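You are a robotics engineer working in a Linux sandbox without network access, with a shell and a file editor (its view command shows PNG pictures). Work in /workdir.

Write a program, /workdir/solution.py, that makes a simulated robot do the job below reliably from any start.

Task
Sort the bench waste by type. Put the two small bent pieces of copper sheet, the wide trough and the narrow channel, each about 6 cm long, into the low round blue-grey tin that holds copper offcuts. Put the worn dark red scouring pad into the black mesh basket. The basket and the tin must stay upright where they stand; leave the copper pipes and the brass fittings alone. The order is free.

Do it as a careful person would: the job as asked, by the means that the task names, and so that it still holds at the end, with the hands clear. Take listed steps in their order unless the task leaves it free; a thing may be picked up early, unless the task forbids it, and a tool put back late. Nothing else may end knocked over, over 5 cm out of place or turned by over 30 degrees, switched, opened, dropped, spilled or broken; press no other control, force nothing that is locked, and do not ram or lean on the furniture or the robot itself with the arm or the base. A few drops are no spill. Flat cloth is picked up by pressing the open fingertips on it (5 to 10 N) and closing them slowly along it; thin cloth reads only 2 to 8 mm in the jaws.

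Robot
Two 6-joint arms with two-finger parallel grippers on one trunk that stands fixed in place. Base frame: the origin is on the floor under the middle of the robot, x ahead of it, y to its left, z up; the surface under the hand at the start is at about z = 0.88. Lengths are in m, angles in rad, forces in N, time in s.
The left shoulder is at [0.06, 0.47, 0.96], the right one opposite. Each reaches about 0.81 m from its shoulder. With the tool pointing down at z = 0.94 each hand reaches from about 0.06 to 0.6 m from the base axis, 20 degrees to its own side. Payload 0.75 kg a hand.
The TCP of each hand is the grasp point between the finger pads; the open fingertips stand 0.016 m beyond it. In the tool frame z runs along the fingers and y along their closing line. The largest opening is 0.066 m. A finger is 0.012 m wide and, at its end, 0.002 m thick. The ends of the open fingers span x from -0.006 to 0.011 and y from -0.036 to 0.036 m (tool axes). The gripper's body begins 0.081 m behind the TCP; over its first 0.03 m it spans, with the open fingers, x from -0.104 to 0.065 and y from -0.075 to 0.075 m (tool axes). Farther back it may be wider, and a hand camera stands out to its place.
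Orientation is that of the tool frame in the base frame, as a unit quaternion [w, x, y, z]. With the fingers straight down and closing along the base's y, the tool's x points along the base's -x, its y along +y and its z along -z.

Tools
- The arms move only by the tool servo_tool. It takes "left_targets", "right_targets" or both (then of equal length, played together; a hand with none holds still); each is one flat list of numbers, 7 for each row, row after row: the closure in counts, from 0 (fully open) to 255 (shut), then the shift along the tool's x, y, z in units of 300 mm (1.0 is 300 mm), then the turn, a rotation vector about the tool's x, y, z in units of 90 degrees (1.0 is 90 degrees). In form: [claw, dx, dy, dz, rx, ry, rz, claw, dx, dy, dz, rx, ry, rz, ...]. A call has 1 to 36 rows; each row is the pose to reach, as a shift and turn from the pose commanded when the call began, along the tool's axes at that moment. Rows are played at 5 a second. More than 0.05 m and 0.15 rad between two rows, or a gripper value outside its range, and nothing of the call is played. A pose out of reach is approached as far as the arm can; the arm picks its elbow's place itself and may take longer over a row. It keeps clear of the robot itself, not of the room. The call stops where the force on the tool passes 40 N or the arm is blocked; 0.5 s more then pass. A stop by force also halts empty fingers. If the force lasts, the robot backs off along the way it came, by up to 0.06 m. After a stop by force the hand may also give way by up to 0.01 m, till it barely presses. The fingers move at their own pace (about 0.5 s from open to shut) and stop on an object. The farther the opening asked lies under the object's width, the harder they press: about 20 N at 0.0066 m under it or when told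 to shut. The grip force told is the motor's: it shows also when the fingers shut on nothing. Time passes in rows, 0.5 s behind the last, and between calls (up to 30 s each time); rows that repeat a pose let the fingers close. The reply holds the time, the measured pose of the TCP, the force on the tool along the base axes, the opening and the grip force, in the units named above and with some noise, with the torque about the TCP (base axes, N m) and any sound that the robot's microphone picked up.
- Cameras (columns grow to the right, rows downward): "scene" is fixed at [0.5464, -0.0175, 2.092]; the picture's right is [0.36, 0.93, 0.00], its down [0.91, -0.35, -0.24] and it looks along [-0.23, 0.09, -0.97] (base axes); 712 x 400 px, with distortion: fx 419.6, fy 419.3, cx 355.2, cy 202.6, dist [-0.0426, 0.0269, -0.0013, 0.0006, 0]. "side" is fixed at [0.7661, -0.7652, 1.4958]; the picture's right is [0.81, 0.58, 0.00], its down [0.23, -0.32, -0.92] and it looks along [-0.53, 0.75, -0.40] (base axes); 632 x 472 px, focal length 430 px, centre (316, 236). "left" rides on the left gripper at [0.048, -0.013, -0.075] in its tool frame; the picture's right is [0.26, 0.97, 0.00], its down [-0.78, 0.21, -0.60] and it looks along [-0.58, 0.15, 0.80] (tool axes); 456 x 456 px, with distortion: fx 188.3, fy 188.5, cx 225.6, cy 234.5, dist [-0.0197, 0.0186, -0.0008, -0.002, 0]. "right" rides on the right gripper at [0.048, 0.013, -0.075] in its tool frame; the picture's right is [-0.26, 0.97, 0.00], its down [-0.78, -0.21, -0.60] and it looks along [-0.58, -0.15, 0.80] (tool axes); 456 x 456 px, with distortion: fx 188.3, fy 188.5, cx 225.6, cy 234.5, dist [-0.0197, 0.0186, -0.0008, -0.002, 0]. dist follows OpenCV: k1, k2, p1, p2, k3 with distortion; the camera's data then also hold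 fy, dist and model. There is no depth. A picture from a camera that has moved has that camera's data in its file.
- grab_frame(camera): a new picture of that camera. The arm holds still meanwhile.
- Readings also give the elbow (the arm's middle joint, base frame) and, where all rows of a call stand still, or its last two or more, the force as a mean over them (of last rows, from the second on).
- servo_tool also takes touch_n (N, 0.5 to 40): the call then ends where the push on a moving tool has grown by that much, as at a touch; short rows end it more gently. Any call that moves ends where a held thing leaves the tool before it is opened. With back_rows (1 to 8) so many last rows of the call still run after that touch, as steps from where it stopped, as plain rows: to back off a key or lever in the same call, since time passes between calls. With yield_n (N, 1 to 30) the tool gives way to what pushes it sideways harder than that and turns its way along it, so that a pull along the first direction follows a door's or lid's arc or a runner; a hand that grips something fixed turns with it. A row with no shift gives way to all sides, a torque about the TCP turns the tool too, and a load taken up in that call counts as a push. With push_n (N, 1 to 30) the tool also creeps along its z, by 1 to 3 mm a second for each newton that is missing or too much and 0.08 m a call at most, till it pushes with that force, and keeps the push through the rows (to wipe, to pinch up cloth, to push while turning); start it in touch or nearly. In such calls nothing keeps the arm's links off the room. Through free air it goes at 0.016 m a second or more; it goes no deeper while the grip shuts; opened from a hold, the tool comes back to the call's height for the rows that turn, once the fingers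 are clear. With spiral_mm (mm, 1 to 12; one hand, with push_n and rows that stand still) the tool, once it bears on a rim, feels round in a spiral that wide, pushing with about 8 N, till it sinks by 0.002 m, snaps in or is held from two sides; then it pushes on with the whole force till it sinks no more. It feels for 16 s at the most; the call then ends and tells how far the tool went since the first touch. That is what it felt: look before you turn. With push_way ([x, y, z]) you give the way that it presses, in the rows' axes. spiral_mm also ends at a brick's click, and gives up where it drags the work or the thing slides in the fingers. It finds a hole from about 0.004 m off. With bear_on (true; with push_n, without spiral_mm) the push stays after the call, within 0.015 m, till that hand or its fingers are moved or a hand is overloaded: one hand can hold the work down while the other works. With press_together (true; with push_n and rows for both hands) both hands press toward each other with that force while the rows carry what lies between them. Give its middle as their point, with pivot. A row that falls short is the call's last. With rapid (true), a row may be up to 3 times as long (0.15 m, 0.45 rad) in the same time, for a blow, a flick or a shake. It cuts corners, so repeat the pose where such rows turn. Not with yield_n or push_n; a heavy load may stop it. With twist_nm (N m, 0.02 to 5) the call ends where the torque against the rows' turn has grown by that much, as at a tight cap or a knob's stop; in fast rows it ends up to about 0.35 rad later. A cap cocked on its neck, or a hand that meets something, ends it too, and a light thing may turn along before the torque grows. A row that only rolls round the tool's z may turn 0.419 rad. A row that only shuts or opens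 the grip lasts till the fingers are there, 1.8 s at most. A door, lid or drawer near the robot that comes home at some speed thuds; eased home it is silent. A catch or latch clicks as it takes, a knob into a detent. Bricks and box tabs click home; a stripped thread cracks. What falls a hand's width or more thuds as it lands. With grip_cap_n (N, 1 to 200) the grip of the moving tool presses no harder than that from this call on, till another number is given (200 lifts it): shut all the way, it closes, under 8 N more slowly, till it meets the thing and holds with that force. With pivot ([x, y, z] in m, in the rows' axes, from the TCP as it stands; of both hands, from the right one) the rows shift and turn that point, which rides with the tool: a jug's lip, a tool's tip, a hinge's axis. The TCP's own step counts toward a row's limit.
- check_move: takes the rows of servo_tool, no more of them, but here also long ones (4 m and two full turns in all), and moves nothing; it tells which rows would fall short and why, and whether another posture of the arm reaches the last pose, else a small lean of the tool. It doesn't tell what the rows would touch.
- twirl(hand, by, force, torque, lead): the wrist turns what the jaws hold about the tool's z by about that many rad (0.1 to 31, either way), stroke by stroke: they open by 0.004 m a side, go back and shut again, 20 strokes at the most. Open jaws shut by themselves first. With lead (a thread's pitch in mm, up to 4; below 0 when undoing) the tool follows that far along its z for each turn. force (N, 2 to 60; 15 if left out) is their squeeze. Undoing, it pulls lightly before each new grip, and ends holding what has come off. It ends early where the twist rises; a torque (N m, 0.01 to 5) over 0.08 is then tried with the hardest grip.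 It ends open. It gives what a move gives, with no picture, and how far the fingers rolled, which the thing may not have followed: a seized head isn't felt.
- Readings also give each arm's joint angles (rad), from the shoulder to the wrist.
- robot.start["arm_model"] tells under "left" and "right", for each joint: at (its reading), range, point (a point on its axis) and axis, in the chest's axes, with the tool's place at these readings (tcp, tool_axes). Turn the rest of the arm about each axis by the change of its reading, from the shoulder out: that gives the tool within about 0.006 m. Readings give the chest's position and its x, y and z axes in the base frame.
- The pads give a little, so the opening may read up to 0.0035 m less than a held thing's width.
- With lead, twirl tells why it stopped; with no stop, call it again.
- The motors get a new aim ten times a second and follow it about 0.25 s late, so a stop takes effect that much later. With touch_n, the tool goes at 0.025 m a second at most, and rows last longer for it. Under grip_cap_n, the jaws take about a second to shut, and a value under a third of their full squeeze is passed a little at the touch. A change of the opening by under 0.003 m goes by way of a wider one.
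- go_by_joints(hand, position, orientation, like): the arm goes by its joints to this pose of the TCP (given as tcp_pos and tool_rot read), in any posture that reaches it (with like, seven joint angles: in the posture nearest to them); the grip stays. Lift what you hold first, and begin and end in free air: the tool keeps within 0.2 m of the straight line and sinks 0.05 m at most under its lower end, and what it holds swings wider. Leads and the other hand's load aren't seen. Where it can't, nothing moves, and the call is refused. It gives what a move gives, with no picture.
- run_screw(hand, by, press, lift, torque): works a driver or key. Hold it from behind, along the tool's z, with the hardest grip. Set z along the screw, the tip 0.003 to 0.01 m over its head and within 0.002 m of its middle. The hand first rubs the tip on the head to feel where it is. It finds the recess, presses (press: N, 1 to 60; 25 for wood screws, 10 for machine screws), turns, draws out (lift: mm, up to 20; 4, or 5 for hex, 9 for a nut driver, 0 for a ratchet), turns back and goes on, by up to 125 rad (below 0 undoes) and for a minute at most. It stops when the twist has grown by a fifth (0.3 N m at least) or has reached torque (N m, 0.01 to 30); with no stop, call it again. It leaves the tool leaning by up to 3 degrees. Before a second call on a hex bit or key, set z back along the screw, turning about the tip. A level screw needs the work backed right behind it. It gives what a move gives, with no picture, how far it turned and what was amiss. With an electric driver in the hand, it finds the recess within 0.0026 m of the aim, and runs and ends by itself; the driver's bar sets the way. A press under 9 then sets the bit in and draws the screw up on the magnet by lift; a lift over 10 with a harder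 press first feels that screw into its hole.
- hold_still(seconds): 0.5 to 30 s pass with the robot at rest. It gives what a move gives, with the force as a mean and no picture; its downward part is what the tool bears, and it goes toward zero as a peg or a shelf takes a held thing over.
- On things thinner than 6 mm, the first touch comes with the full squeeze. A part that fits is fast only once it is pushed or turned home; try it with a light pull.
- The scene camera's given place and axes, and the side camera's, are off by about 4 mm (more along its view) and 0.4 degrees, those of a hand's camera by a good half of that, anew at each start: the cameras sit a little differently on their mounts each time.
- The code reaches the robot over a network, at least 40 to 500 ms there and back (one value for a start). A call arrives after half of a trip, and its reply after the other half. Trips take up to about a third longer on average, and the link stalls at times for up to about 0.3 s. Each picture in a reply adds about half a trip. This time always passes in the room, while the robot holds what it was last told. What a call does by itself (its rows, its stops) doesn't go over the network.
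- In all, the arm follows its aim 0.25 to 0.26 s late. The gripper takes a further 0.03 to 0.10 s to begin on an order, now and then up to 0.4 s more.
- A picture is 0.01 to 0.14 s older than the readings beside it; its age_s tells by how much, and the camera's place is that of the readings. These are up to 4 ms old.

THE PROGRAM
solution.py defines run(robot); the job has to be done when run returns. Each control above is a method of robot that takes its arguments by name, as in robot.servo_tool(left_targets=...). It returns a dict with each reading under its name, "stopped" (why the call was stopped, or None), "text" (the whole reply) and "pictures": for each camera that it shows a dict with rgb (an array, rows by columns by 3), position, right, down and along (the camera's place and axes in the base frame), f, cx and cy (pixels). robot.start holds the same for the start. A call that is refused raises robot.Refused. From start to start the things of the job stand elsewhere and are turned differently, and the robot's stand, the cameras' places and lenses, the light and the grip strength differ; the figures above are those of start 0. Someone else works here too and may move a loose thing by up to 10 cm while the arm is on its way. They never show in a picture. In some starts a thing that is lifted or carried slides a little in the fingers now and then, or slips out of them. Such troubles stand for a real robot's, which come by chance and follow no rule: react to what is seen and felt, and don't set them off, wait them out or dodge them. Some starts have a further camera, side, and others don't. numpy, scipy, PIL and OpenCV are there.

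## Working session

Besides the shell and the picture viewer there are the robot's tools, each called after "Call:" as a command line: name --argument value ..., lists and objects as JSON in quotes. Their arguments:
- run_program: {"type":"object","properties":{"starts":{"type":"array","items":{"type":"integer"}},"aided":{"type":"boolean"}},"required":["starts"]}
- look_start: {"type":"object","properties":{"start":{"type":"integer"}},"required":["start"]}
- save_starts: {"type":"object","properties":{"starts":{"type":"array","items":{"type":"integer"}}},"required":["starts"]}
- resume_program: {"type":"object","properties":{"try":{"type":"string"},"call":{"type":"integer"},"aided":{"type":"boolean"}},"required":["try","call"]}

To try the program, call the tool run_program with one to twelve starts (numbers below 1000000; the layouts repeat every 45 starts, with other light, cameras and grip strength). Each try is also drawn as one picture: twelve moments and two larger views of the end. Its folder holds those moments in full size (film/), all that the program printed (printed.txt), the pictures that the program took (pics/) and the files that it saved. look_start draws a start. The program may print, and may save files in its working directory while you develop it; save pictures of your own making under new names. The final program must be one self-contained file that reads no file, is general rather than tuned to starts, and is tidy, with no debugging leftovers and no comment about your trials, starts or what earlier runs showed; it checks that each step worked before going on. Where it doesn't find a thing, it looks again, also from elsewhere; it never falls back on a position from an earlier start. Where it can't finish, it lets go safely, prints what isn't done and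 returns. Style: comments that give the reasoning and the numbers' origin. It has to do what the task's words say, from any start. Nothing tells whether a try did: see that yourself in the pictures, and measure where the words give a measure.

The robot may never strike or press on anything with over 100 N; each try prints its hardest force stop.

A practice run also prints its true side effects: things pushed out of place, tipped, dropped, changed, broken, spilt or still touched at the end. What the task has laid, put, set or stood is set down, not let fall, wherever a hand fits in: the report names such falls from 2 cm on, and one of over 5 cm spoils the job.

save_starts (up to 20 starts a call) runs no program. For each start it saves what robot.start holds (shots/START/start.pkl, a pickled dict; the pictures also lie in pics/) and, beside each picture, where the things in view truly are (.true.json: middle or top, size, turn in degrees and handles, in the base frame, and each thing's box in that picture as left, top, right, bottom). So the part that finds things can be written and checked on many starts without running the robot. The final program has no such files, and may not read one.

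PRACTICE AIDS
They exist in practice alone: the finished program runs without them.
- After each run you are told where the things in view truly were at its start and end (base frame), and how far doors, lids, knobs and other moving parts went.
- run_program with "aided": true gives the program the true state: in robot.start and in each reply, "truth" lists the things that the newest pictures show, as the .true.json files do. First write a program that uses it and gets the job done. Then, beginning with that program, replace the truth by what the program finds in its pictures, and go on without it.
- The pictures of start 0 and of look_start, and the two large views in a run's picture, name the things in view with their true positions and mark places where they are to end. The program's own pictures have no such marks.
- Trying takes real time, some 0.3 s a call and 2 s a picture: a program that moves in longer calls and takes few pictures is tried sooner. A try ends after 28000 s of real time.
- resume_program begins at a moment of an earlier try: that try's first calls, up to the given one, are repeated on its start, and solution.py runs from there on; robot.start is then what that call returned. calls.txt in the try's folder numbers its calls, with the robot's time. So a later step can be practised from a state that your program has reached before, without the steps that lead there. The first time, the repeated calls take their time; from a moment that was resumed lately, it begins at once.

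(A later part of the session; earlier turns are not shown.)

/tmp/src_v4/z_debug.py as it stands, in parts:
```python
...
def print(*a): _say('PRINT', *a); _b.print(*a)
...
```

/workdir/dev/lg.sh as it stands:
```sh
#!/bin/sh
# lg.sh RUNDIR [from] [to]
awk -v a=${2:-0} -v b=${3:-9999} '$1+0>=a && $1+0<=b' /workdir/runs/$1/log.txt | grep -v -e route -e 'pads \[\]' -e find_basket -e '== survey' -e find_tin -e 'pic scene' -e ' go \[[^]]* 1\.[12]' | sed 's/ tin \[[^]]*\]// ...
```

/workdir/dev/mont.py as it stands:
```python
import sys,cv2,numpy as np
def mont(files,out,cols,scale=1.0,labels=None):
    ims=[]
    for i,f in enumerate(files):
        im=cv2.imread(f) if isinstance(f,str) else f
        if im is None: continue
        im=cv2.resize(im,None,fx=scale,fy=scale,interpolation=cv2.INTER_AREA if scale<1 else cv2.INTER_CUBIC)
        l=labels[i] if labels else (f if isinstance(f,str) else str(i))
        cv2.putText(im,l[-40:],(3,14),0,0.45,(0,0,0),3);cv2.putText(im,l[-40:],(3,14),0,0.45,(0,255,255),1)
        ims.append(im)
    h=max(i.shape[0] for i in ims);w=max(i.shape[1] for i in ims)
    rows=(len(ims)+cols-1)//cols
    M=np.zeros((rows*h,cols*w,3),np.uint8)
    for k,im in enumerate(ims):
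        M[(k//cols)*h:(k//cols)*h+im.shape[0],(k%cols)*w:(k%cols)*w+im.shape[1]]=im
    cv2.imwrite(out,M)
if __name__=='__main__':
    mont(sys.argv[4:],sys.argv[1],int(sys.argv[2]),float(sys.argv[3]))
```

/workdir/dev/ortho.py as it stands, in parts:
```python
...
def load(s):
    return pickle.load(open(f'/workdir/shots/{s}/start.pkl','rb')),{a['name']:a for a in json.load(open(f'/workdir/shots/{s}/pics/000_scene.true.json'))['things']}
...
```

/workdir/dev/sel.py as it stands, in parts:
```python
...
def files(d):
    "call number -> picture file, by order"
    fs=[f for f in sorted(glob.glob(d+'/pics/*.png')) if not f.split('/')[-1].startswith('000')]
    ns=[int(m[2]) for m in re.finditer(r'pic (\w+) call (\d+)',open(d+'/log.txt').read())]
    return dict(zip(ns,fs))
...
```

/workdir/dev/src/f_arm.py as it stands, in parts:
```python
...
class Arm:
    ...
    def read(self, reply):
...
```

Call:
run_program --starts '[66,67,68,69,70,72,73,74,75,76,78,94]' --aided true

```text
start 66: the program ran to its end; ended at 222 s after 137 calls; force stops 0; side effects: none; picture: runs/034_start66/film.png
truly, at the start (base frame, m): copper trough middle [0.55, -0.174, 0.884], turned 91.0 degrees; scrap tin middle [0.371, -0.346, 0.903], turned 35.0 degrees; copper channel middle [0.504, -0.088, 0.884], turned 166.0 degrees; scouring pad middle [0.283, -0.163, 0.886]; waste paper basket middle [0.425, 0.107, 1.025], turned 12.0 degrees; wire brush middle [0.26, 0.52, 0.9], turned -88.0 degrees; pipe offcut middle [0.381, -0.359, 0.887], turned 35.0 degrees; pipe offcut middle [0.371, -0.345, 0.887], turned 35.0 degrees; pipe offcut middle [0.361, -0.331, 0.887], turned 35.0 degrees; copper boiler plate middle [0.499, 0.46, 0.883], turned -90.0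 degrees; union nut on the gauge pipe middle [0.483, -0.306, 0.886], turned -89.0 degrees; union nut on the bent pipe middle [0.525, -0.364, 0.885], turned -90.0 degrees; steel cab side middle [0.497, 0.63, 0.881], turned -90.0 degrees; pressure gauge middle [0.552, -0.317, 0.89], turned -89.0 degrees; bent copper pipe middle [0.56, -0.383, 0.887], turned -90.0 degrees; thick copper pipe middle [0.544, -0.295, 0.887], turned -90.0 degrees
truly, at the end (base frame, m): copper trough middle [0.365, -0.346, 0.894], turned 104.0 degrees; scrap tin middle [0.371, -0.346, 0.903], turned 35.0 degrees; copper channel middle [0.364, -0.348, 0.903], turned -171.0 degrees; scouring pad middle [0.411, 0.152, 0.89]; waste paper basket middle [0.425, 0.107, 1.025], turned 12.0 degrees; wire brush middle [0.26, 0.52, 0.9], turned -88.0 degrees; vice jaw middle [0.214, 0.85, 0.948], slid to 0.0 (shut 0.0, open 0.08); steel cab side middle [0.497, 0.63, 0.881], turned -90.0 degrees; copper boiler plate middle [0.499, 0.46, 0.883], turned -90.0 degrees; vice screw bar middle [0.135, 0.85, 0.926], turned to 0.0 degrees (shut 0.0, open 200.0); steel parts tray middle [0.54, -0.66, 0.891], turned 0.0 degrees
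truly, parts that move: vice jaw slides from 0 (shut) to 80 (open) mm: 0 at the start, 0 to 0 on the way, 0 at the end; vice screw bar turns from 0 (shut) to 200 (open) degrees: 0 at the start, 0 to 0 on the way, 0 at the end; bath lid turns from 0 (shut) to 105 (open) degrees: -0 at the start, -0 to -0 on the way, -0 at the end; timer dial turns from 0 (shut) to 120 (open) degrees: 0 at the start, 0 to 0 on the way, 0 at the end; start button slides from 0 (shut) to 3 (open) mm: -0 at the start, -0 to -0 on the way, -0 at the end; valve adjuster turns from -180 (shut) to 180 (open) degrees: 0 at the start, 0 to 0 on the way, -0 at the end; valve adjuster turns from -180 (shut) to 180 (open) degrees: 0 at the start, 0 to 0 on the way, 0 at the end; valve adjuster turns from -180 (shut) to 180 (open) degrees: -0 at the start, -0 to -0 on the way, -0 at the end
Looking again: the pad was not delivered.
All sorted.

start 67: the program ran to its end; ended at 261 s after 137 calls; force stops 0; side effects: none; picture: runs/034_start67/film.png
truly, at the start (base frame, m): copper trough middle [0.572, 0.208, 0.884], turned 148.0 degrees; scrap tin middle [0.433, -0.145, 0.903], turned -100.0 degrees; copper channel middle [0.593, 0.074, 0.884], turned 171.0 degrees; scouring pad middle [0.382, 0.173, 0.886]; waste paper basket middle [0.457, 0.476, 1.025], turned -5.0 degrees; pen middle [0.35, -0.63, 0.885], turned -85.0 degrees; index card middle [0.435, -0.615, 0.88], turned -87.0 degrees; wire brush middle [0.31, 0.77, 0.9], turned -88.0 degrees; pump lever middle [0.634, -0.63, 1.033], turned to -0.0 degrees (shut 0.0, open 30.0); rubber stamp middle [0.42, -0.75, 0.919], turned -80.0 degrees; steel parts tray middle [0.59, -0.41, 0.891], turned 0.0 degrees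; blanking plug middle [0.645, -0.535, 0.916], turned -90.0 degrees; copper boiler plate middle [0.549, 0.71, 0.883], turned -90.0 degrees; pipe offcut middle [0.433, -0.145, 0.887], turned -100.0 degrees; pipe offcut middle [0.45, -0.148, 0.887], turned -100.0 degrees; release lever middle [0.609, -0.705, 0.929], turned to 0.0 degrees (shut 0.0, open 90.0)
truly, at the end (base frame, m): copper trough middle [0.433, -0.143, 0.893], turned 72.0 degrees; scrap tin middle [0.433, -0.145, 0.903], turned -100.0 degrees; copper channel middle [0.437, -0.137, 0.896], turned 96.0 degrees; scouring pad middle [0.418, 0.488, 0.89]; waste paper basket middle [0.457, 0.476, 1.025], turned -5.0 degrees; pen middle [0.35, -0.63, 0.885], turned -85.0 degrees; wire brush middle [0.31, 0.77, 0.9], turned -88.0 degrees; index card middle [0.435, -0.615, 0.88], turned -87.0 degrees; rubber stamp middle [0.42, -0.75, 0.919], turned -80.0 degrees; pump lever middle [0.634, -0.63, 1.033], turned to -0.0 degrees (shut 0.0, open 30.0)
truly, parts that move: pump lever turns from 0 (shut) to 30 (open) degrees: -0 at the start, -0 to -0 on the way, -0 at the end; release lever turns from 0 (shut) to 90 (open) degrees: 0 at the start, 0 to 0 on the way, 0 at the end; valve adjuster turns from -180 (shut) to 180 (open) degrees: -0 at the start, -0 to -0 on the way, -0 at the end; timer dial turns from 0 (shut) to 120 (open) degrees: 0 at the start, 0 to 0 on the way, 0 at the end; bath lid turns from 0 (shut) to 105 (open) degrees: -0 at the start, -0 to -0 on the way, -0 at the end; valve lever turns from 0 (shut) to 60 (open) degrees: -0 at the start, -0 to -0 on the way, -0 at the end; valve adjuster turns from -180 (shut) to 180 (open) degrees: 0 at the start, 0 to 0 on the way, 0 at the end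; valve adjuster turns from -180 (shut) to 180 (open) degrees: -0 at the start, -0 to -0 on the way, -0 at the end
All sorted.

start 68: the program ran to its end; ended at 343 s after 215 calls; force stops 0; side effects: none; picture: runs/034_start68/film.png
truly, at the start (base frame, m): copper trough middle [0.555, -0.036, 0.884], turned -23.0 degrees; scrap tin middle [0.373, -0.297, 0.903], turned -69.0 degrees; copper channel middle [0.535, -0.127, 0.884], turned -127.0 degrees; scouring pad middle [0.4, 0.03, 0.886]; waste paper basket middle [0.383, 0.258, 1.025], turned -9.0 degrees; wire brush middle [0.31, 0.57, 0.9], turned -88.0 degrees; pipe offcut middle [0.358, -0.303, 0.887], turned -69.0 degrees; pipe offcut middle [0.374, -0.297, 0.887], turned -69.0 degrees; pipe offcut middle [0.389, -0.291, 0.887], turned -69.0 degrees; copper boiler plate middle [0.549, 0.51, 0.883], turned -90.0 degrees; union nut on the gauge pipe middle [0.533, -0.256, 0.886], turned -89.0 degrees; steel parts tray middle [0.59, -0.61, 0.891], turned 0.0 degrees; steel cab side middle [0.547, 0.68, 0.881], turned -90.0 degrees; pressure gauge middle [0.602, -0.267, 0.89], turned -89.0 degrees; bent copper pipe middle [0.61, -0.333, 0.887], turned -90.0 degrees; timer dial middle [0.671, 0.536, 0.918], turned to 0.0 degrees (shut 0.0, open 120.0)
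truly, at the end (base frame, m): copper trough middle [0.373, -0.306, 0.894], turned -42.0 degrees; scrap tin middle [0.373, -0.303, 0.903], turned -71.0 degrees; copper channel middle [0.385, -0.318, 0.891], turned -155.0 degrees; scouring pad middle [0.342, 0.287, 0.89]; waste paper basket middle [0.383, 0.263, 1.025], turned -10.0 degrees; wire brush middle [0.31, 0.57, 0.9], turned -88.0 degrees; vice jaw middle [0.264, 0.9, 0.948], slid to 0.0 (shut 0.0, open 0.08); pen middle [0.35, -0.83, 0.885], turned -85.0 degrees; pipe offcut middle [0.36, -0.304, 0.887], turned -71.0 degrees
truly, parts that move: timer dial turns from 0 (shut) to 120 (open) degrees: 0 at the start, 0 to 0 on the way, 0 at the end; vice jaw slides from 0 (shut) to 80 (open) mm: 0 at the start, 0 to 0 on the way, 0 at the end; valve adjuster turns from -180 (shut) to 180 (open) degrees: 0 at the start, 0 to 0 on the way, 0 at the end; valve adjuster turns from -180 (shut) to 180 (open) degrees: -0 at the start, -0 to -0 on the way, -0 at the end; valve adjuster turns from -180 (shut) to 180 (open) degrees: 0 at the start, 0 to 0 on the way, -0 at the end; bath lid turns from 0 (shut) to 105 (open) degrees: -0 at the start, -0 to -0 on the way, -0 at the end; valve lever turns from 0 (shut) to 60 (open) degrees: -0 at the start, -0 to -0 on the way, -0 at the end
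Looking again: the pad was not delivered.
Looking again: the pad was not delivered.
Carrying the channel: stopped in row 7 (right hand): the held thing left the tool; the commanded pose is now the measured one.
All sorted.

start 69: the program ran to its end; ended at 230 s after 132 calls; force stops 0; side effects: none; picture: runs/034_start69/film.png
truly, at the start (base frame, m): copper trough middle [0.505, -0.017, 0.884], turned -156.0 degrees; scrap tin middle [0.344, -0.368, 0.903], turned -78.0 degrees; copper channel middle [0.549, -0.102, 0.884], turned 110.0 degrees; scouring pad middle [0.315, -0.148, 0.886]; waste paper basket middle [0.433, 0.188, 1.025], turned -102.0 degrees; wire brush middle [0.26, 0.52, 0.9], turned -88.0 degrees; pipe offcut middle [0.328, -0.372, 0.887], turned -78.0 degrees; pipe offcut middle [0.345, -0.368, 0.887], turned -78.0 degrees; pipe offcut middle [0.361, -0.365, 0.887], turned -78.0 degrees; copper boiler plate middle [0.499, 0.46, 0.883], turned -90.0 degrees; union nut on the bent pipe middle [0.525, -0.364, 0.885], turned -90.0 degrees; steel cab side middle [0.497, 0.63, 0.881], turned -90.0 degrees; pressure gauge middle [0.552, -0.317, 0.89], turned -89.0 degrees; bent copper pipe middle [0.56, -0.383, 0.887], turned -90.0 degrees; thick copper pipe middle [0.544, -0.295, 0.887], turned -90.0 degrees; timer dial middle [0.621, 0.486, 0.918], turned to 0.0 degrees (shut 0.0, open 120.0)
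truly, at the end (base frame, m): copper trough middle [0.342, -0.373, 0.893], turned 169.0 degrees; scrap tin middle [0.344, -0.368, 0.903], turned -77.0 degrees; copper channel middle [0.337, -0.368, 0.9], turned 80.0 degrees; scouring pad middle [0.408, 0.223, 0.89]; waste paper basket middle [0.433, 0.188, 1.025], turned -102.0 degrees; wire brush middle [0.26, 0.52, 0.9], turned -88.0 degrees; vice jaw middle [0.214, 0.85, 0.948], slid to 0.0 (shut 0.0, open 0.08); pipe offcut middle [0.328, -0.372, 0.887], turned -77.0 degrees; pipe offcut middle [0.345, -0.368, 0.887], turned -77.0 degrees; steel cab side middle [0.497, 0.63, 0.881], turned -90.0 degrees; copper boiler plate middle [0.499, 0.46, 0.883], turned -90.0 degrees; steel parts tray middle [0.54, -0.66, 0.891], turned 0.0 degrees
truly, parts that move: timer dial turns from 0 (shut) to 120 (open) degrees: 0 at the start, 0 to 0 on the way, 0 at the end; vice jaw slides from 0 (shut) to 80 (open) mm: 0 at the start, 0 to 0 on the way, 0 at the end; bath lid turns from 0 (shut) to 105 (open) degrees: -0 at the start, -0 to -0 on the way, -0 at the end; start button slides from 0 (shut) to 3 (open) mm: -0 at the start, -0 to -0 on the way, -0 at the end; valve adjuster turns from -180 (shut) to 180 (open) degrees: 0 at the start, 0 to 0 on the way, 0 at the end; valve adjuster turns from -180 (shut) to 180 (open) degrees: -0 at the start, -0 to -0 on the way, -0 at the end; valve adjuster turns from -180 (shut) to 180 (open) degrees: 0 at the start, 0 to 0 on the way, -0 at the end
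Looking again: no channel where it was seen.
All sorted.

start 70: the program ran to its end; ended at 211 s after 123 calls; force stops 0; side effects: none; picture: runs/034_start70/film.png
truly, at the start (base frame, m): copper trough middle [0.605, -0.065, 0.884], turned -87.0 degrees; scrap tin middle [0.346, -0.262, 0.903], turned -41.0 degrees; copper channel middle [0.522, -0.041, 0.884], turned -14.0 degrees; scouring pad middle [0.321, -0.11, 0.886]; waste paper basket middle [0.395, 0.21, 1.025], turned 102.0 degrees; wire brush middle [0.31, 0.57, 0.9], turned -88.0 degrees; pipe offcut middle [0.335, -0.275, 0.887], turned -41.0 degrees; pipe offcut middle [0.347, -0.262, 0.887], turned -41.0 degrees; pipe offcut middle [0.358, -0.249, 0.887], turned -41.0 degrees; copper boiler plate middle [0.549, 0.51, 0.883], turned -90.0 degrees; union nut on the bent pipe middle [0.575, -0.314, 0.885], turned -90.0 degrees; union nut on the gauge pipe middle [0.533, -0.256, 0.886], turned -89.0 degrees; steel parts tray middle [0.59, -0.61, 0.891], turned 0.0 degrees; steel cab side middle [0.547, 0.68, 0.881], turned -90.0 degrees; pressure gauge middle [0.602, -0.267, 0.89], turned -89.0 degrees; bent copper pipe middle [0.61, -0.333, 0.887], turned -90.0 degrees
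truly, at the end (base frame, m): copper trough middle [0.347, -0.256, 0.894], turned -18.0 degrees; scrap tin middle [0.346, -0.262, 0.903], turned -41.0 degrees; copper channel middle [0.347, -0.282, 0.894], turned 26.0 degrees; scouring pad middle [0.396, 0.254, 0.89]; waste paper basket middle [0.395, 0.21, 1.025], turned 102.0 degrees; wire brush middle [0.31, 0.57, 0.9], turned -88.0 degrees; vice jaw middle [0.264, 0.9, 0.948], slid to 0.0 (shut 0.0, open 0.08); pen middle [0.35, -0.83, 0.885], turned -85.0 degrees; copper boiler plate middle [0.549, 0.51, 0.883], turned -90.0 degrees
truly, parts that move: vice jaw slides from 0 (shut) to 80 (open) mm: 0 at the start, 0 to 0 on the way, 0 at the end; valve adjuster turns from -180 (shut) to 180 (open) degrees: 0 at the start, 0 to 0 on the way, -0 at the end; timer dial turns from 0 (shut) to 120 (open) degrees: 0 at the start, 0 to 0 on the way, 0 at the end; valve adjuster turns from -180 (shut) to 180 (open) degrees: 0 at the start, 0 to 0 on the way, 0 at the end; valve adjuster turns from -180 (shut) to 180 (open) degrees: -0 at the start, -0 to -0 on the way, -0 at the end; pump lever turns from 0 (shut) to 30 (open) degrees: -0 at the start, -0 to -0 on the way, -0 at the end
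All sorted.

start 72: the program ran to its end; ended at 153 s after 95 calls; force stops 0; side effects: none; picture: runs/034_start72/film.png
truly, at the start (base frame, m): copper trough middle [0.513, -0.1, 0.884], turned 157.0 degrees; scrap tin middle [0.292, -0.388, 0.903], turned 135.0 degrees; copper channel middle [0.467, -0.19, 0.884], turned 145.0 degrees; scouring pad middle [0.272, -0.197, 0.886]; waste paper basket middle [0.318, 0.108, 1.025], turned -168.0 degrees; wire brush middle [0.26, 0.42, 0.9], turned -88.0 degrees; pipe offcut middle [0.279, -0.4, 0.887], turned 135.0 degrees; pipe offcut middle [0.291, -0.388, 0.887], turned 135.0 degrees; pipe offcut middle [0.303, -0.376, 0.887], turned 135.0 degrees; union nut on the gauge pipe middle [0.483, -0.406, 0.886], turned -89.0 degrees; steel cab side middle [0.497, 0.53, 0.881], turned -90.0 degrees; copper boiler plate middle [0.499, 0.36, 0.883], turned -90.0 degrees; vice jaw middle [0.214, 0.75, 0.948], slid to 0.0 (shut 0.0, open 0.08); pressure gauge middle [0.552, -0.417, 0.89], turned -89.0 degrees; thick copper pipe middle [0.544, -0.395, 0.887], turned -90.0 degrees; bent copper pipe middle [0.56, -0.483, 0.887], turned -90.0 degrees
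truly, at the end (base frame, m): copper trough middle [0.293, -0.401, 0.893], turned 110.0 degrees; scrap tin middle [0.293, -0.389, 0.903], turned 135.0 degrees; copper channel middle [0.296, -0.38, 0.896], turned 52.0 degrees; scouring pad middle [0.3, 0.133, 0.89]; waste paper basket middle [0.318, 0.108, 1.025], turned -168.0 degrees; vice jaw middle [0.214, 0.75, 0.948], slid to 0.0 (shut 0.0, open 0.08); wire brush middle [0.26, 0.42, 0.9], turned -88.0 degrees; vice screw bar middle [0.135, 0.75, 0.926], turned to 0.0 degrees (shut 0.0, open 200.0); steel cab side middle [0.497, 0.53, 0.881], turned -90.0 degrees; union nut on the bent pipe middle [0.525, -0.464, 0.885], turned -90.0 degrees
truly, parts that move: vice jaw slides from 0 (shut) to 80 (open) mm: 0 at the start, 0 to 0 on the way, 0 at the end; vice screw bar turns from 0 (shut) to 200 (open) degrees: 0 at the start, 0 to 0 on the way, 0 at the end; bath lid turns from 0 (shut) to 105 (open) degrees: -0 at the start, -0 to -0 on the way, -0 at the end; timer dial turns from 0 (shut) to 120 (open) degrees: 0 at the start, 0 to 0 on the way, 0 at the end; start button slides from 0 (shut) to 3 (open) mm: -0 at the start, -0 to -0 on the way, -0 at the end; valve adjuster turns from -180 (shut) to 180 (open) degrees: 0 at the start, 0 to 0 on the way, -0 at the end; valve adjuster turns from -180 (shut) to 180 (open) degrees: -0 at the start, -0 to -0 on the way, -0 at the end; valve lever turns from 0 (shut) to 60 (open) degrees: -0 at the start, -0 to -0 on the way, -0 at the end
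All sorted.

start 73: the program ran to its end; ended at 226 s after 141 calls; force stops 0; side effects: none; picture: runs/034_start73/film.png
truly, at the start (base frame, m): copper trough middle [0.527, 0.114, 0.884], turned -118.0 degrees; scrap tin middle [0.372, -0.189, 0.903], turned 13.0 degrees; copper channel middle [0.477, 0.026, 0.884], turned 115.0 degrees; scouring pad middle [0.272, 0.062, 0.886]; waste paper basket middle [0.346, 0.331, 1.025], turned -103.0 degrees; pen middle [0.3, -0.68, 0.885], turned -85.0 degrees; index card middle [0.385, -0.665, 0.88], turned -87.0 degrees; steel parts tray middle [0.54, -0.46, 0.891], turned 0.0 degrees; pump lever middle [0.584, -0.68, 1.033], turned to -0.0 degrees (shut 0.0, open 30.0); pipe offcut middle [0.376, -0.205, 0.887], turned 13.0 degrees; blanking plug middle [0.595, -0.585, 0.916], turned -90.0 degrees; copper boiler plate middle [0.499, 0.66, 0.883], turned -90.0 degrees; pipe offcut middle [0.372, -0.188, 0.887], turned 13.0 degrees; wire brush middle [0.26, 0.72, 0.9], turned -88.0 degrees; pipe offcut middle [0.368, -0.172, 0.887], turned 13.0 degrees; rubber stamp middle [0.37, -0.8, 0.919], turned -80.0 degrees
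truly, at the end (base frame, m): copper trough middle [0.371, -0.185, 0.895], turned -127.0 degrees; scrap tin middle [0.372, -0.189, 0.903], turned 14.0 degrees; copper channel middle [0.377, -0.191, 0.888], turned 180.0 degrees; scouring pad middle [0.32, 0.328, 0.919]; waste paper basket middle [0.346, 0.331, 1.025], turned -103.0 degrees; wire brush middle [0.26, 0.72, 0.9], turned -88.0 degrees; pen middle [0.3, -0.68, 0.885], turned -85.0 degrees; index card middle [0.385, -0.665, 0.88], turned -87.0 degrees; rubber stamp middle [0.37, -0.8, 0.919], turned -80.0 degrees; copper boiler plate middle [0.499, 0.66, 0.883], turned -90.0 degrees; blanking plug middle [0.595, -0.585, 0.916], turned -90.0 degrees
truly, parts that move: pump lever turns from 0 (shut) to 30 (open) degrees: -0 at the start, -0 to -0 on the way, -0 at the end; valve adjuster turns from -180 (shut) to 180 (open) degrees: -0 at the start, -0 to -0 on the way, -0 at the end; valve adjuster turns from -180 (shut) to 180 (open) degrees: 0 at the start, 0 to 0 on the way, 0 at the end; valve adjuster turns from -180 (shut) to 180 (open) degrees: -0 at the start, -0 to -0 on the way, -0 at the end
All sorted.

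start 74: the program ran to its end; ended at 158 s after 86 calls; force stops 0; side effects: none; picture: runs/034_start74/film.png
truly, at the start (base frame, m): copper trough middle [0.538, 0.018, 0.884], turned 11.0 degrees; scrap tin middle [0.304, -0.227, 0.903], turned -82.0 degrees; copper channel middle [0.533, -0.074, 0.884], turned 53.0 degrees; scouring pad middle [0.278, -0.02, 0.886]; waste paper basket middle [0.434, 0.291, 1.025], turned -76.0 degrees; wire brush middle [0.26, 0.62, 0.9], turned -88.0 degrees; copper boiler plate middle [0.499, 0.56, 0.883], turned -90.0 degrees; pipe offcut middle [0.288, -0.23, 0.887], turned -82.0 degrees; pipe offcut middle [0.305, -0.227, 0.887], turned -82.0 degrees; pipe offcut middle [0.321, -0.225, 0.887], turned -82.0 degrees; steel parts tray middle [0.54, -0.56, 0.891], turned 0.0 degrees; union nut on the bent pipe middle [0.525, -0.264, 0.885], turned -90.0 degrees; pen middle [0.3, -0.78, 0.885], turned -85.0 degrees; index card middle [0.385, -0.765, 0.88], turned -87.0 degrees; timer dial middle [0.621, 0.586, 0.918], turned to 0.0 degrees (shut 0.0, open 120.0); steel cab side middle [0.497, 0.73, 0.881], turned -90.0 degrees
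truly, at the end (base frame, m): copper trough middle [0.305, -0.231, 0.893], turned -19.0 degrees; scrap tin middle [0.304, -0.227, 0.903], turned -82.0 degrees; copper channel middle [0.312, -0.232, 0.894], turned 31.0 degrees; scouring pad middle [0.396, 0.314, 0.89]; waste paper basket middle [0.434, 0.291, 1.025], turned -76.0 degrees; wire brush middle [0.26, 0.62, 0.9], turned -88.0 degrees; pen middle [0.3, -0.78, 0.885], turned -85.0 degrees; copper boiler plate middle [0.499, 0.56, 0.883], turned -90.0 degrees; index card middle [0.385, -0.765, 0.88], turned -87.0 degrees; pump lever middle [0.584, -0.78, 1.033], turned to -0.0 degrees (shut 0.0, open 30.0); steel parts tray middle [0.54, -0.56, 0.891], turned 0.0 degrees; steel cab side middle [0.497, 0.73, 0.881], turned -90.0 degrees
truly, parts that move: timer dial turns from 0 (shut) to 120 (open) degrees: 0 at the start, 0 to 0 on the way, 0 at the end; pump lever turns from 0 (shut) to 30 (open) degrees: -0 at the start, -0 to -0 on the way, -0 at the end; valve adjuster turns from -180 (shut) to 180 (open) degrees: 0 at the start, 0 to 0 on the way, -0 at the end; bath lid turns from 0 (shut) to 105 (open) degrees: -0 at the start, -0 to -0 on the way, -0 at the end; valve adjuster turns from -180 (shut) to 180 (open) degrees: -0 at the start, -0 to -0 on the way, -0 at the end; valve adjuster turns from -180 (shut) to 180 (open) degrees: 0 at the start, 0 to 0 on the way, 0 at the end; valve spindle slides from 0 (shut) to 2 (open) mm: -0 at the start, -0 to -0 on the way, -0 at the end
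All sorted.

start 75: the program ran to its end; ended at 294 s after 195 calls; force stops 0; side effects: none; picture: runs/034_start75/film.png
truly, at the start (base frame, m): copper trough middle [0.549, -0.136, 0.884], turned -104.0 degrees; scrap tin middle [0.431, -0.302, 0.903], turned -93.0 degrees; copper channel middle [0.55, -0.202, 0.884], turned -167.0 degrees; scouring pad middle [0.405, -0.173, 0.886]; waste paper basket middle [0.426, 0.092, 1.025], turned -144.0 degrees; wire brush middle [0.31, 0.47, 0.9], turned -88.0 degrees; pipe offcut middle [0.415, -0.302, 0.887], turned -93.0 degrees; pipe offcut middle [0.431, -0.302, 0.887], turned -93.0 degrees; pipe offcut middle [0.448, -0.303, 0.887], turned -93.0 degrees; copper boiler plate middle [0.549, 0.41, 0.883], turned -90.0 degrees; union nut on the gauge pipe middle [0.533, -0.356, 0.886], turned -89.0 degrees; steel cab side middle [0.547, 0.58, 0.881], turned -90.0 degrees; vice jaw middle [0.264, 0.8, 0.948], slid to 0.0 (shut 0.0, open 0.08); pressure gauge middle [0.602, -0.367, 0.89], turned -89.0 degrees; thick copper pipe middle [0.594, -0.345, 0.887], turned -90.0 degrees; bent copper pipe middle [0.61, -0.433, 0.887], turned -90.0 degrees
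truly, at the end (base frame, m): copper trough middle [0.432, -0.313, 0.893], turned -61.0 degrees; scrap tin middle [0.431, -0.302, 0.903], turned -93.0 degrees; copper channel middle [0.428, -0.312, 0.9], turned 161.0 degrees; scouring pad middle [0.386, 0.104, 0.89]; waste paper basket middle [0.426, 0.092, 1.025], turned -144.0 degrees; wire brush middle [0.31, 0.47, 0.9], turned -88.0 degrees; vice jaw middle [0.264, 0.8, 0.948], slid to 0.0 (shut 0.0, open 0.08); steel cab side middle [0.547, 0.58, 0.881], turned -90.0 degrees
truly, parts that move: vice jaw slides from 0 (shut) to 80 (open) mm: 0 at the start, 0 to 0 on the way, 0 at the end; vice screw bar turns from 0 (shut) to 200 (open) degrees: 0 at the start, 0 to 0 on the way, 0 at the end; valve adjuster turns from -180 (shut) to 180 (open) degrees: 0 at the start, 0 to 0 on the way, -0 at the end; valve adjuster turns from -180 (shut) to 180 (open) degrees: 0 at the start, 0 to 0 on the way, 0 at the end; valve adjuster turns from -180 (shut) to 180 (open) degrees: -0 at the start, -0 to -0 on the way, -0 at the end; timer dial turns from 0 (shut) to 120 (open) degrees: 0 at the start, 0 to 0 on the way, 0 at the end; bath lid turns from 0 (shut) to 105 (open) degrees: -0 at the start, -0 to -0 on the way, -0 at the end; valve lever turns from 0 (shut) to 60 (open) degrees: -0 at the start, -0 to -0 on the way, -0 at the end
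Carrying the channel: stopped in row 4 (right hand): the held thing left the tool; the commanded pose is now the measured one.
Looking again: the channel was not delivered.
Carrying the channel: stopped in row 5 (right hand): the held thing left the tool; the commanded pose is now the measured one.
Looking again: the channel was not delivered.
Carrying the channel: stopped in row 4 (right hand): the held thing left the tool; the commanded pose is now the measured one.
Looking again: the channel was not delivered.
Carrying the channel: stopped in row 4 (right hand): the held thing left the tool; the commanded pose is now the measured one.
All sorted.

start 76: the program ran to its end; ended at 248 s after 159 calls; force stops 0; side effects: none; picture: runs/034_start76/film.png
truly, at the start (base frame, m): copper trough middle [0.483, -0.122, 0.884], turned -56.0 degrees; scrap tin middle [0.305, -0.398, 0.903], turned -139.0 degrees; copper channel middle [0.565, -0.177, 0.884], turned 7.0 degrees; scouring pad middle [0.361, -0.211, 0.886]; waste paper basket middle [0.397, 0.181, 1.025], turned 82.0 degrees; wire brush middle [0.26, 0.52, 0.9], turned -88.0 degrees; pipe offcut middle [0.316, -0.411, 0.887], turned -139.0 degrees; pipe offcut middle [0.305, -0.399, 0.887], turned -139.0 degrees; pipe offcut middle [0.294, -0.386, 0.887], turned -139.0 degrees; copper boiler plate middle [0.499, 0.46, 0.883], turned -90.0 degrees; union nut on the bent pipe middle [0.525, -0.364, 0.885], turned -90.0 degrees; steel cab side middle [0.497, 0.63, 0.881], turned -90.0 degrees; pressure gauge middle [0.552, -0.317, 0.89], turned -89.0 degrees; bent copper pipe middle [0.56, -0.383, 0.887], turned -90.0 degrees; thick copper pipe middle [0.544, -0.295, 0.887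], turned -90.0 degrees; timer dial middle [0.621, 0.486, 0.918], turned to 0.0 degrees (shut 0.0, open 120.0)
truly, at the end (base frame, m): copper trough middle [0.298, -0.404, 0.895], turned -142.0 degrees; scrap tin middle [0.305, -0.398, 0.903], turned -139.0 degrees; copper channel middle [0.307, -0.399, 0.903], turned 0.0 degrees; scouring pad middle [0.401, 0.173, 0.89]; waste paper basket middle [0.397, 0.181, 1.025], turned 82.0 degrees; wire brush middle [0.26, 0.52, 0.9], turned -88.0 degrees; pipe offcut middle [0.294, -0.386, 0.887], turned -138.0 degrees; vice jaw middle [0.214, 0.85, 0.948], slid to 0.0 (shut 0.0, open 0.08); steel cab side middle [0.497, 0.63, 0.881], turned -90.0 degrees; vice screw bar middle [0.135, 0.85, 0.926], turned to 0.0 degrees (shut 0.0, open 200.0); copper boiler plate middle [0.499, 0.46, 0.883], turned -90.0 degrees
truly, parts that move: timer dial turns from 0 (shut) to 120 (open) degrees: 0 at the start, 0 to 0 on the way, 0 at the end; vice jaw slides from 0 (shut) to 80 (open) mm: 0 at the start, 0 to 0 on the way, 0 at the end; vice screw bar turns from 0 (shut) to 200 (open) degrees: 0 at the start, 0 to 0 on the way, 0 at the end; valve adjuster turns from -180 (shut) to 180 (open) degrees: 0 at the start, 0 to 0 on the way, 0 at the end; valve adjuster turns from -180 (shut) to 180 (open) degrees: -0 at the start, -0 to -0 on the way, -0 at the end; valve adjuster turns from -180 (shut) to 180 (open) degrees: 0 at the start, 0 to 0 on the way, -0 at the end; bath lid turns from 0 (shut) to 105 (open) degrees: -0 at the start, -0 to -0 on the way, -0 at the end
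Carrying the trough: stopped in row 8 (right hand): the held thing left the tool; the commanded pose is now the measured one.
Looking again: the trough was not delivered.
Carrying the channel: stopped in row 5 (right hand): the held thing left the tool; the commanded pose is now the measured one.
Looking again: the channel was not delivered.
Looking again: no channel where it was seen.
All sorted.

start 78: the program ran to its end; ended at 247 s after 128 calls; force stops 0; side effects: none; picture: runs/034_start78/film.png
truly, at the start (base frame, m): copper trough middle [0.531, -0.001, 0.884], turned -92.0 degrees; scrap tin middle [0.323, -0.295, 0.903], turned -180.0 degrees; copper channel middle [0.539, -0.076, 0.884], turned -151.0 degrees; scouring pad middle [0.332, 0.011, 0.886]; waste paper basket middle [0.425, 0.247, 1.025], turned 86.0 degrees; wire brush middle [0.26, 0.62, 0.9], turned -88.0 degrees; pipe offcut middle [0.323, -0.313, 0.887], turned -180.0 degrees; pipe offcut middle [0.323, -0.296, 0.887], turned -180.0 degrees; pipe offcut middle [0.323, -0.279, 0.887], turned -180.0 degrees; copper boiler plate middle [0.499, 0.56, 0.883], turned -90.0 degrees; steel parts tray middle [0.54, -0.56, 0.891], turned 0.0 degrees; pen middle [0.3, -0.78, 0.885], turned -85.0 degrees; union nut on the bent pipe middle [0.525, -0.264, 0.885], turned -90.0 degrees; index card middle [0.385, -0.765, 0.88], turned -87.0 degrees; timer dial middle [0.621, 0.586, 0.918], turned to 0.0 degrees (shut 0.0, open 120.0); union nut on the gauge pipe middle [0.483, -0.206, 0.886], turned -89.0 degrees
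truly, at the end (base frame, m): copper trough middle [0.32, -0.287, 0.888], turned -41.0 degrees; scrap tin middle [0.323, -0.295, 0.903], turned -180.0 degrees; copper channel middle [0.316, -0.296, 0.889], turned -166.0 degrees; scouring pad middle [0.382, 0.253, 0.89]; waste paper basket middle [0.425, 0.247, 1.025], turned 86.0 degrees; wire brush middle [0.26, 0.62, 0.9], turned -88.0 degrees; pen middle [0.3, -0.78, 0.885], turned -85.0 degrees; copper boiler plate middle [0.499, 0.56, 0.883], turned -90.0 degrees; index card middle [0.385, -0.765, 0.88], turned -87.0 degrees; pump lever middle [0.584, -0.78, 1.033], turned to -0.0 degrees (shut 0.0, open 30.0); steel cab side middle [0.497, 0.73, 0.881], turned -90.0 degrees; pipe offcut middle [0.324, -0.317, 0.887], turned 178.0 degrees; steel parts tray middle [0.54, -0.56, 0.891], turned 0.0 degrees
truly, parts that move: timer dial turns from 0 (shut) to 120 (open) degrees: 0 at the start, 0 to 0 on the way, 0 at the end; pump lever turns from 0 (shut) to 30 (open) degrees: -0 at the start, -0 to -0 on the way, -0 at the end; valve adjuster turns from -180 (shut) to 180 (open) degrees: 0 at the start, 0 to 0 on the way, -0 at the end; valve adjuster turns from -180 (shut) to 180 (open) degrees: 0 at the start, 0 to 0 on the way, 0 at the end; valve adjuster turns from -180 (shut) to 180 (open) degrees: -0 at the start, -0 to -0 on the way, -0 at the end; valve spindle slides from 0 (shut) to 2 (open) mm: -0 at the start, -0 to -0 on the way, -0 at the end
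All sorted.

start 94: the program ran to its end; ended at 225 s after 119 calls; force stops 0; side effects: none; picture: runs/034_start94/film.png
truly, at the start (base frame, m): copper trough middle [0.551, 0.095, 0.884], turned 80.0 degrees; scrap tin middle [0.369, -0.144, 0.903], turned -1.0 degrees; copper channel middle [0.528, 0.009, 0.884], turned 171.0 degrees; scouring pad middle [0.338, 0.047, 0.886]; waste paper basket middle [0.438, 0.295, 1.025], turned -102.0 degrees; wire brush middle [0.31, 0.67, 0.9], turned -88.0 degrees; pen middle [0.35, -0.73, 0.885], turned -85.0 degrees; index card middle [0.435, -0.715, 0.88], turned -87.0 degrees; copper boiler plate middle [0.549, 0.61, 0.883], turned -90.0 degrees; steel parts tray middle [0.59, -0.51, 0.891], turned 0.0 degrees; pipe offcut middle [0.369, -0.16, 0.887], turned -1.0 degrees; pipe offcut middle [0.369, -0.143, 0.887], turned -1.0 degrees; pump lever middle [0.634, -0.73, 1.033], turned to -0.0 degrees (shut 0.0, open 30.0); pipe offcut middle [0.37, -0.126, 0.887], turned -1.0 degrees
truly, at the end (base frame, m): copper trough middle [0.372, -0.149, 0.894], turned 49.0 degrees; scrap tin middle [0.369, -0.144, 0.903], turned -1.0 degrees; copper channel middle [0.376, -0.139, 0.9], turned -176.0 degrees; scouring pad middle [0.394, 0.301, 0.89]; waste paper basket middle [0.438, 0.295, 1.025], turned -102.0 degrees; wire brush middle [0.31, 0.67, 0.9], turned -88.0 degrees; pen middle [0.35, -0.73, 0.885], turned -85.0 degrees; index card middle [0.435, -0.715, 0.88], turned -87.0 degrees; pump lever middle [0.634, -0.73, 1.033], turned to -0.0 degrees (shut 0.0, open 30.0)
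truly, parts that move: pump lever turns from 0 (shut) to 30 (open) degrees: -0 at the start, -0 to -0 on the way, -0 at the end; valve adjuster turns from -180 (shut) to 180 (open) degrees: 0 at the start, 0 to 0 on the way, -0 at the end; timer dial turns from 0 (shut) to 120 (open) degrees: 0 at the start, 0 to 0 on the way, 0 at the end; valve adjuster turns from -180 (shut) to 180 (open) degrees: 0 at the start, 0 to 0 on the way, 0 at the end; valve adjuster turns from -180 (shut) to 180 (open) degrees: -0 at the start, -0 to -0 on the way, -0 at the end
All sorted.
```

```bash
cd /workdir; python dev/gs.py ch 034; sh dev/lg.sh 034_start75 100 300 | grep -v "pieces\|pic scene" | cut -c1-150 | grep -A6 "r land" | grep -v "^--" | head -64
```

```text
034s66    186 ch tilt 12 hd   0 skew   0 d0.527 lands [3]  off   9.0   4.0  gap [14.8] ok
034s67    222 ch tilt 30 hd   0 skew  10 d0.546 lands [3]  off   7.0   1.0  gap [14.7] ok
034s68    307 ch tilt 22 hd  70 skew   0 d0.544 lands [3]  off  12.7  -2.8  gap [14.5] ok
034s69    187 ch tilt 22 hd-235 skew   0 d0.548 lands [0]  off   0.6   0.8  gap [14.4] ok
034s70    174 ch tilt 44 hd  -5 skew   0 d0.551 lands [7]  off   7.9   1.7  gap [14.7] ok
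034s72    110 ch tilt  0 hd-195 skew   0 d0.511 lands [-1]  off  -0.3   1.0  gap [15.1] ok
034s73    138 ch tilt 12 hd -20 skew  -5 d0.548 lands [1]  off  -5.1   2.4  gap [15.1] ok
034s74    113 ch tilt 30 hd  65 skew   0 d0.544 lands [3]  off  16.1   0.9  gap [15.1] ok
034s75    112 ch tilt 12 hd  30 skew   0 d0.529 lands [0]  off  -3.4  -3.8  gap [14.7] LOST
034s75    146 ch tilt 22 hd  30 skew   0 d0.492 lands [-1]  off  -4.4  -5.6  gap [13.8] LOST
034s75    178 ch tilt 30 hd  35 skew   0 d0.461 lands [-2]  off  -5.6  -1.0  gap [13.8] LOST
034s75    211 ch tilt 12 hd-165 skew -20 d0.528 lands [0]  off  -4.9   8.6  gap [13.5] LOST
034s75    257 ch tilt 22 hd   5 skew -10 d0.505 lands [2]  off   7.2  -9.7  gap [14.5] ok
034s76    167 ch tilt 22 hd  20 skew   0 d0.523 lands [1]  off   4.4  -2.6  gap [15.3] LOST
034s76    215 ch tilt 22 hd  25 skew  10 d0.484 lands [1]  off  -0.4  -0.9  gap [15.0] ok
034s78    207 ch tilt 30 hd  45 skew   0 d0.535 lands [7]  off   7.1  -4.2  gap [14.8] ok
034s94    180 ch tilt 44 hd  15 skew  10 d0.550 lands [1]  off   0.8  -8.5  gap [15.0] ok
104.9 r land [ 0.435 -0.302 0.92 ] low 0.918 932.0 927.4 922.0 920.0 F [1. 0. 6.]
106.6 r jaws [ 0.435 -0.302 0.918] F [1. 0. 5.] g 0.0125 0.1
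108.6 r go [ 0.436 -0.301 0.99 ] err [2. 1. 3.] F [ 3. 0. -8.] g 0.0125 
112.1 plan_grip Touch(right c0.01 tilt12 hd30 d0.533 gap0.051) 
112.1 == carry channel(0.5475 -0.2025 a30 s0.79) Touch(right c0.01 tilt12 hd30 d0.533 gap0.051)
118.2 r go [ 0.563 -0.196 0.972] err [8. 2. 5.] F [-17. -9. -3.] g 0.0512 
118.2 pic right call 73 trough [0.432, -0.312, 0.894] channel [0.55, -0.202, 0.884]
130.4 r land [ 0.549 -0.207 0.88 ] low 0.869 902.5 898.1 894.1 890.6 886.1 881.8 879.9 879.9 879.9 879.8 F [-12. -8. 1.]
132.6 r jaws [ 0.55 -0.207 0.879] F [5. 2. 6.] g 0.0147 28.6
134.1 STOP call 87 stopped in row 4 (right hand): the held thing left the tool
134.1 r go [ 0.553 -0.205 0.912] err [ -2. -1. -43.] F [-3. -1. 4.] g 0.0 
134.1 PRINT Carrying the channel: stopped in row 4 (right hand): the held thing left the tool
135.3 r go [ 0.555 -0.204 0.956] err [-1. 1. 1.] F [15. 9. -1.] g 0.0 
135.3 pic right call 89 trough [0.432, -0.312, 0.894] channel [0.55, -0.2, 0.884]
163.0 r land [ 0.549 -0.207 0.879] low 0.870 897.5 896.8 893.7 888.7 884.6 879.0 879.0 879.0 878.9 F [-4. -2. 5.]
165.2 r jaws [ 0.55 -0.207 0.879] F [-11. -6. 0.] g 0.0138 33.8
167.4 STOP call 110 stopped in row 5 (right hand): the held thing left the tool
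167.4 r go [ 0.554 -0.204 0.961] err [-0. 0. 6.] F [1. 1. 2.] g 0.0 
167.4 PRINT Carrying the channel: stopped in row 5 (right hand): the held thing left the tool
167.4 pic right call 111 trough [0.432, -0.312, 0.894] channel [0.55, -0.205, 0.884]
167.4 in_hand [False, -0.027] 
195.4 r land [ 0.546 -0.209 0.878] low 0.871 896.8 891.2 890.1 886.0 880.9 878.4 878.4 878.4 878.3 F [-2. -0. 7.]
197.6 r jaws [ 0.547 -0.21 0.878] F [2. 0. 6.] g 0.0138 32.3
199.1 STOP call 132 stopped in row 4 (right hand): the held thing left the tool
199.1 r go [ 0.55 -0.209 0.911] err [ -2. -2. -46.] F [-0. -0. 6.] g 0.0 
199.1 PRINT Carrying the channel: stopped in row 4 (right hand): the held thing left the tool
200.3 r go [ 0.552 -0.208 0.954] err [-0. -1. -1.] F [ 8. 2. -6.] g 0.0 
200.3 pic right call 134 trough [0.432, -0.312, 0.894] channel [0.55, -0.205, 0.884]
231.3 r land [ 0.557 -0.212 0.88 ] low 0.869 896.9 893.5 889.4 885.4 881.7 880.2 880.3 880.1 F [-9. -6. 2.]
233.2 r jaws [ 0.557 -0.212 0.88 ] F [-9. -5. 1.] g 0.0135 33.1
234.6 STOP call 155 stopped in row 4 (right hand): the held thing left the tool
234.6 r go [ 0.561 -0.21 0.907] err [ -2. -1. -50.] F [-5. -3. 2.] g 0.0 
234.6 PRINT Carrying the channel: stopped in row 4 (right hand): the held thing left the tool
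236.0 r go [ 0.562 -0.209 0.956] err [-0. -0. 1.] F [12. 6. -3.] g 0.0 
236.0 pic right call 157 trough [0.432, -0.312, 0.894] channel [0.552, -0.2, 0.884]
245.3 r land [ 0.434 -0.316 0.907] low 0.910 923.3 919.5 914.9 912.0 906.9 F [-3. 0. 4.]
246.9 r jaws [ 0.433 -0.316 0.906] F [0. 2. 4.] g 0.012 0.0
249.0 r go [ 0.433 -0.316 0.979] err [-0. -0. 3.] F [ 2. 0. -7.] g 0.012 
256.8 plan_grip Touch(right c0.04 tilt22 hd0 d0.509 gap0.054) 
256.8 == carry channel(0.5500 -0.2025 a10 s0.80) Touch(right c0.04 tilt22 hd0 d0.509 gap0.054)
263.1 r go [ 0.566 -0.198 0.973] err [8. 2. 5.] F [-14. -9. -2.] g 0.0542 
263.1 pic right call 171 trough [0.432, -0.312, 0.894] channel [0.552, -0.2, 0.884]
274.2 r land [ 0.56 -0.209 0.882] low 0.870 900.8 896.2 891.9 890.1 887.3 881.7 881.7 881.6 881.6 F [-15. -9. 2.]
276.6 r jaws [ 0.56 -0.208 0.881] F [-9. -6. 0.] g 0.0145 30.8
278.2 r go [ 0.564 -0.204 0.957] err [-1. 0. 0.] F [ 5. 3. -7.] g 0.0145 
278.2 == put_in_tin
280.4 r go [ 0.44 -0.306 0.968] err [-2. -3. -2.] F [16. 7. -0.] g 0.0145 
280.4 pic right call 186 trough [0.432, -0.312, 0.894] channel [0.435, -0.299, 0.97]
280.4 tin_below [[ 0.432 -0.311 0.88 ], 0.917] 
286.4 r land [ 0.435 -0.313 0.905] low 0.906 921.9 915.7 912.7 909.2 905.0 F [1. 0. 6.]
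288.0 r jaws [ 0.434 -0.314 0.903] F [2. 1. 4.] g 0.0263 0.1
290.3 r go [ 0.435 -0.313 0.975] err [1. 0. 2.] F [ 4. 2. -7.] g 0.0263 
293.8 PRINT All sorted.
293.8 real 319 cpu 20
```

```bash
cd /workdir; python - <<'EOF'
import json
for s in range(35):
    T=json.load(open(f'shots/{s}/pics/000_scene.true.json'))['things']
    print(s,[(t['name'][7:9],t['size'],t['yaw'],t['tilt']) for t in T if t['name'] in('copper channel',)],end=' | ' if s%3<2 else '\n')
EOF
echo; grep -n "pic right" runs/034_start75/log.txt | awk '{print $6}' | tr '\n' ' '; python - <<'EOF'
import sys;sys.path.insert(0,'/workdir/dev')
import cv2,re
from sel import files;from mont import mont
d='/workdir/runs/034_start75';F=files(d)
ns=[int(m[1]) for m in re.finditer(r'pic right call (\d+)',open(d+'/log.txt').read())]
ns=[n for n in ns if n>=73]
ims=[cv2.resize(cv2.imread(F[n])[60:300,108:348],(320,320),interpolation=cv2.INTER_CUBIC) for n in ns]
mont(ims,'/workdir/view/a.png',5,1,[str(n) for n in ns])
EOF
```

```text
0 [('ch', [0.057, 0.029, 0.008], 166.0, 1)] | 1 [('ch', [0.057, 0.029, 0.008], 103.0, 1)] | 2 [('ch', [0.057, 0.029, 0.008], -61.0, 1)]
3 [('ch', [0.057, 0.029, 0.008], 64.0, 1)] | 4 [('ch', [0.057, 0.029, 0.008], 171.0, 1)] | 5 [('ch', [0.057, 0.029, 0.008], -90.0, 1)]
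6 [('ch', [0.057, 0.029, 0.008], 126.0, 1)] | 7 [('ch', [0.057, 0.029, 0.008], 84.0, 1)] | 8 [('ch', [0.057, 0.029, 0.008], -160.0, 1)]
9 [('ch', [0.057, 0.029, 0.008], -22.0, 1)] | 10 [('ch', [0.057, 0.029, 0.008], -111.0, 1)] | 11 [('ch', [0.057, 0.029, 0.008], 3.0, 1)]
12 [('ch', [0.057, 0.029, 0.008], 169.0, 1)] | 13 [('ch', [0.057, 0.029, 0.008], -34.0, 1)] | 14 [('ch', [0.057, 0.029, 0.008], -39.0, 1)]
15 [('ch', [0.057, 0.029, 0.008], 70.0, 1)] | 16 [('ch', [0.057, 0.029, 0.008], -172.0, 1)] | 17 [('ch', [0.057, 0.029, 0.008], -109.0, 1)]
18 [('ch', [0.057, 0.029, 0.008], -71.0, 1)] | 19 [('ch', [0.057, 0.029, 0.008], 6.0, 1)] | 20 [('ch', [0.057, 0.029, 0.008], 147.0, 1)]
21 [('ch', [0.057, 0.029, 0.008], 166.0, 1)] | 22 [('ch', [0.057, 0.029, 0.008], 171.0, 1)] | 23 [('ch', [0.057, 0.029, 0.008], -127.0, 1)]
24 [('ch', [0.057, 0.029, 0.008], 110.0, 1)] | 25 [('ch', [0.057, 0.029, 0.008], -14.0, 1)] | 26 [('ch', [0.057, 0.029, 0.008], 143.0, 1)]
27 [('ch', [0.057, 0.029, 0.008], 145.0, 1)] | 28 [('ch', [0.057, 0.029, 0.008], 115.0, 1)] | 29 [('ch', [0.057, 0.029, 0.008], 53.0, 1)]
30 [('ch', [0.057, 0.029, 0.008], -167.0, 1)] | 31 [('ch', [0.057, 0.029, 0.008], 7.0, 1)] | 32 [('ch', [0.057, 0.029, 0.008], -90.0, 1)]
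33 [('ch', [0.057, 0.029, 0.008], -151.0, 1)] | 34 [('ch', [0.057, 0.029, 0.008], -113.0, 1)] | 
47 49 60 trough trough trough trough trough trough trough trough trough trough trough trough trough trough trough trough trough 
```

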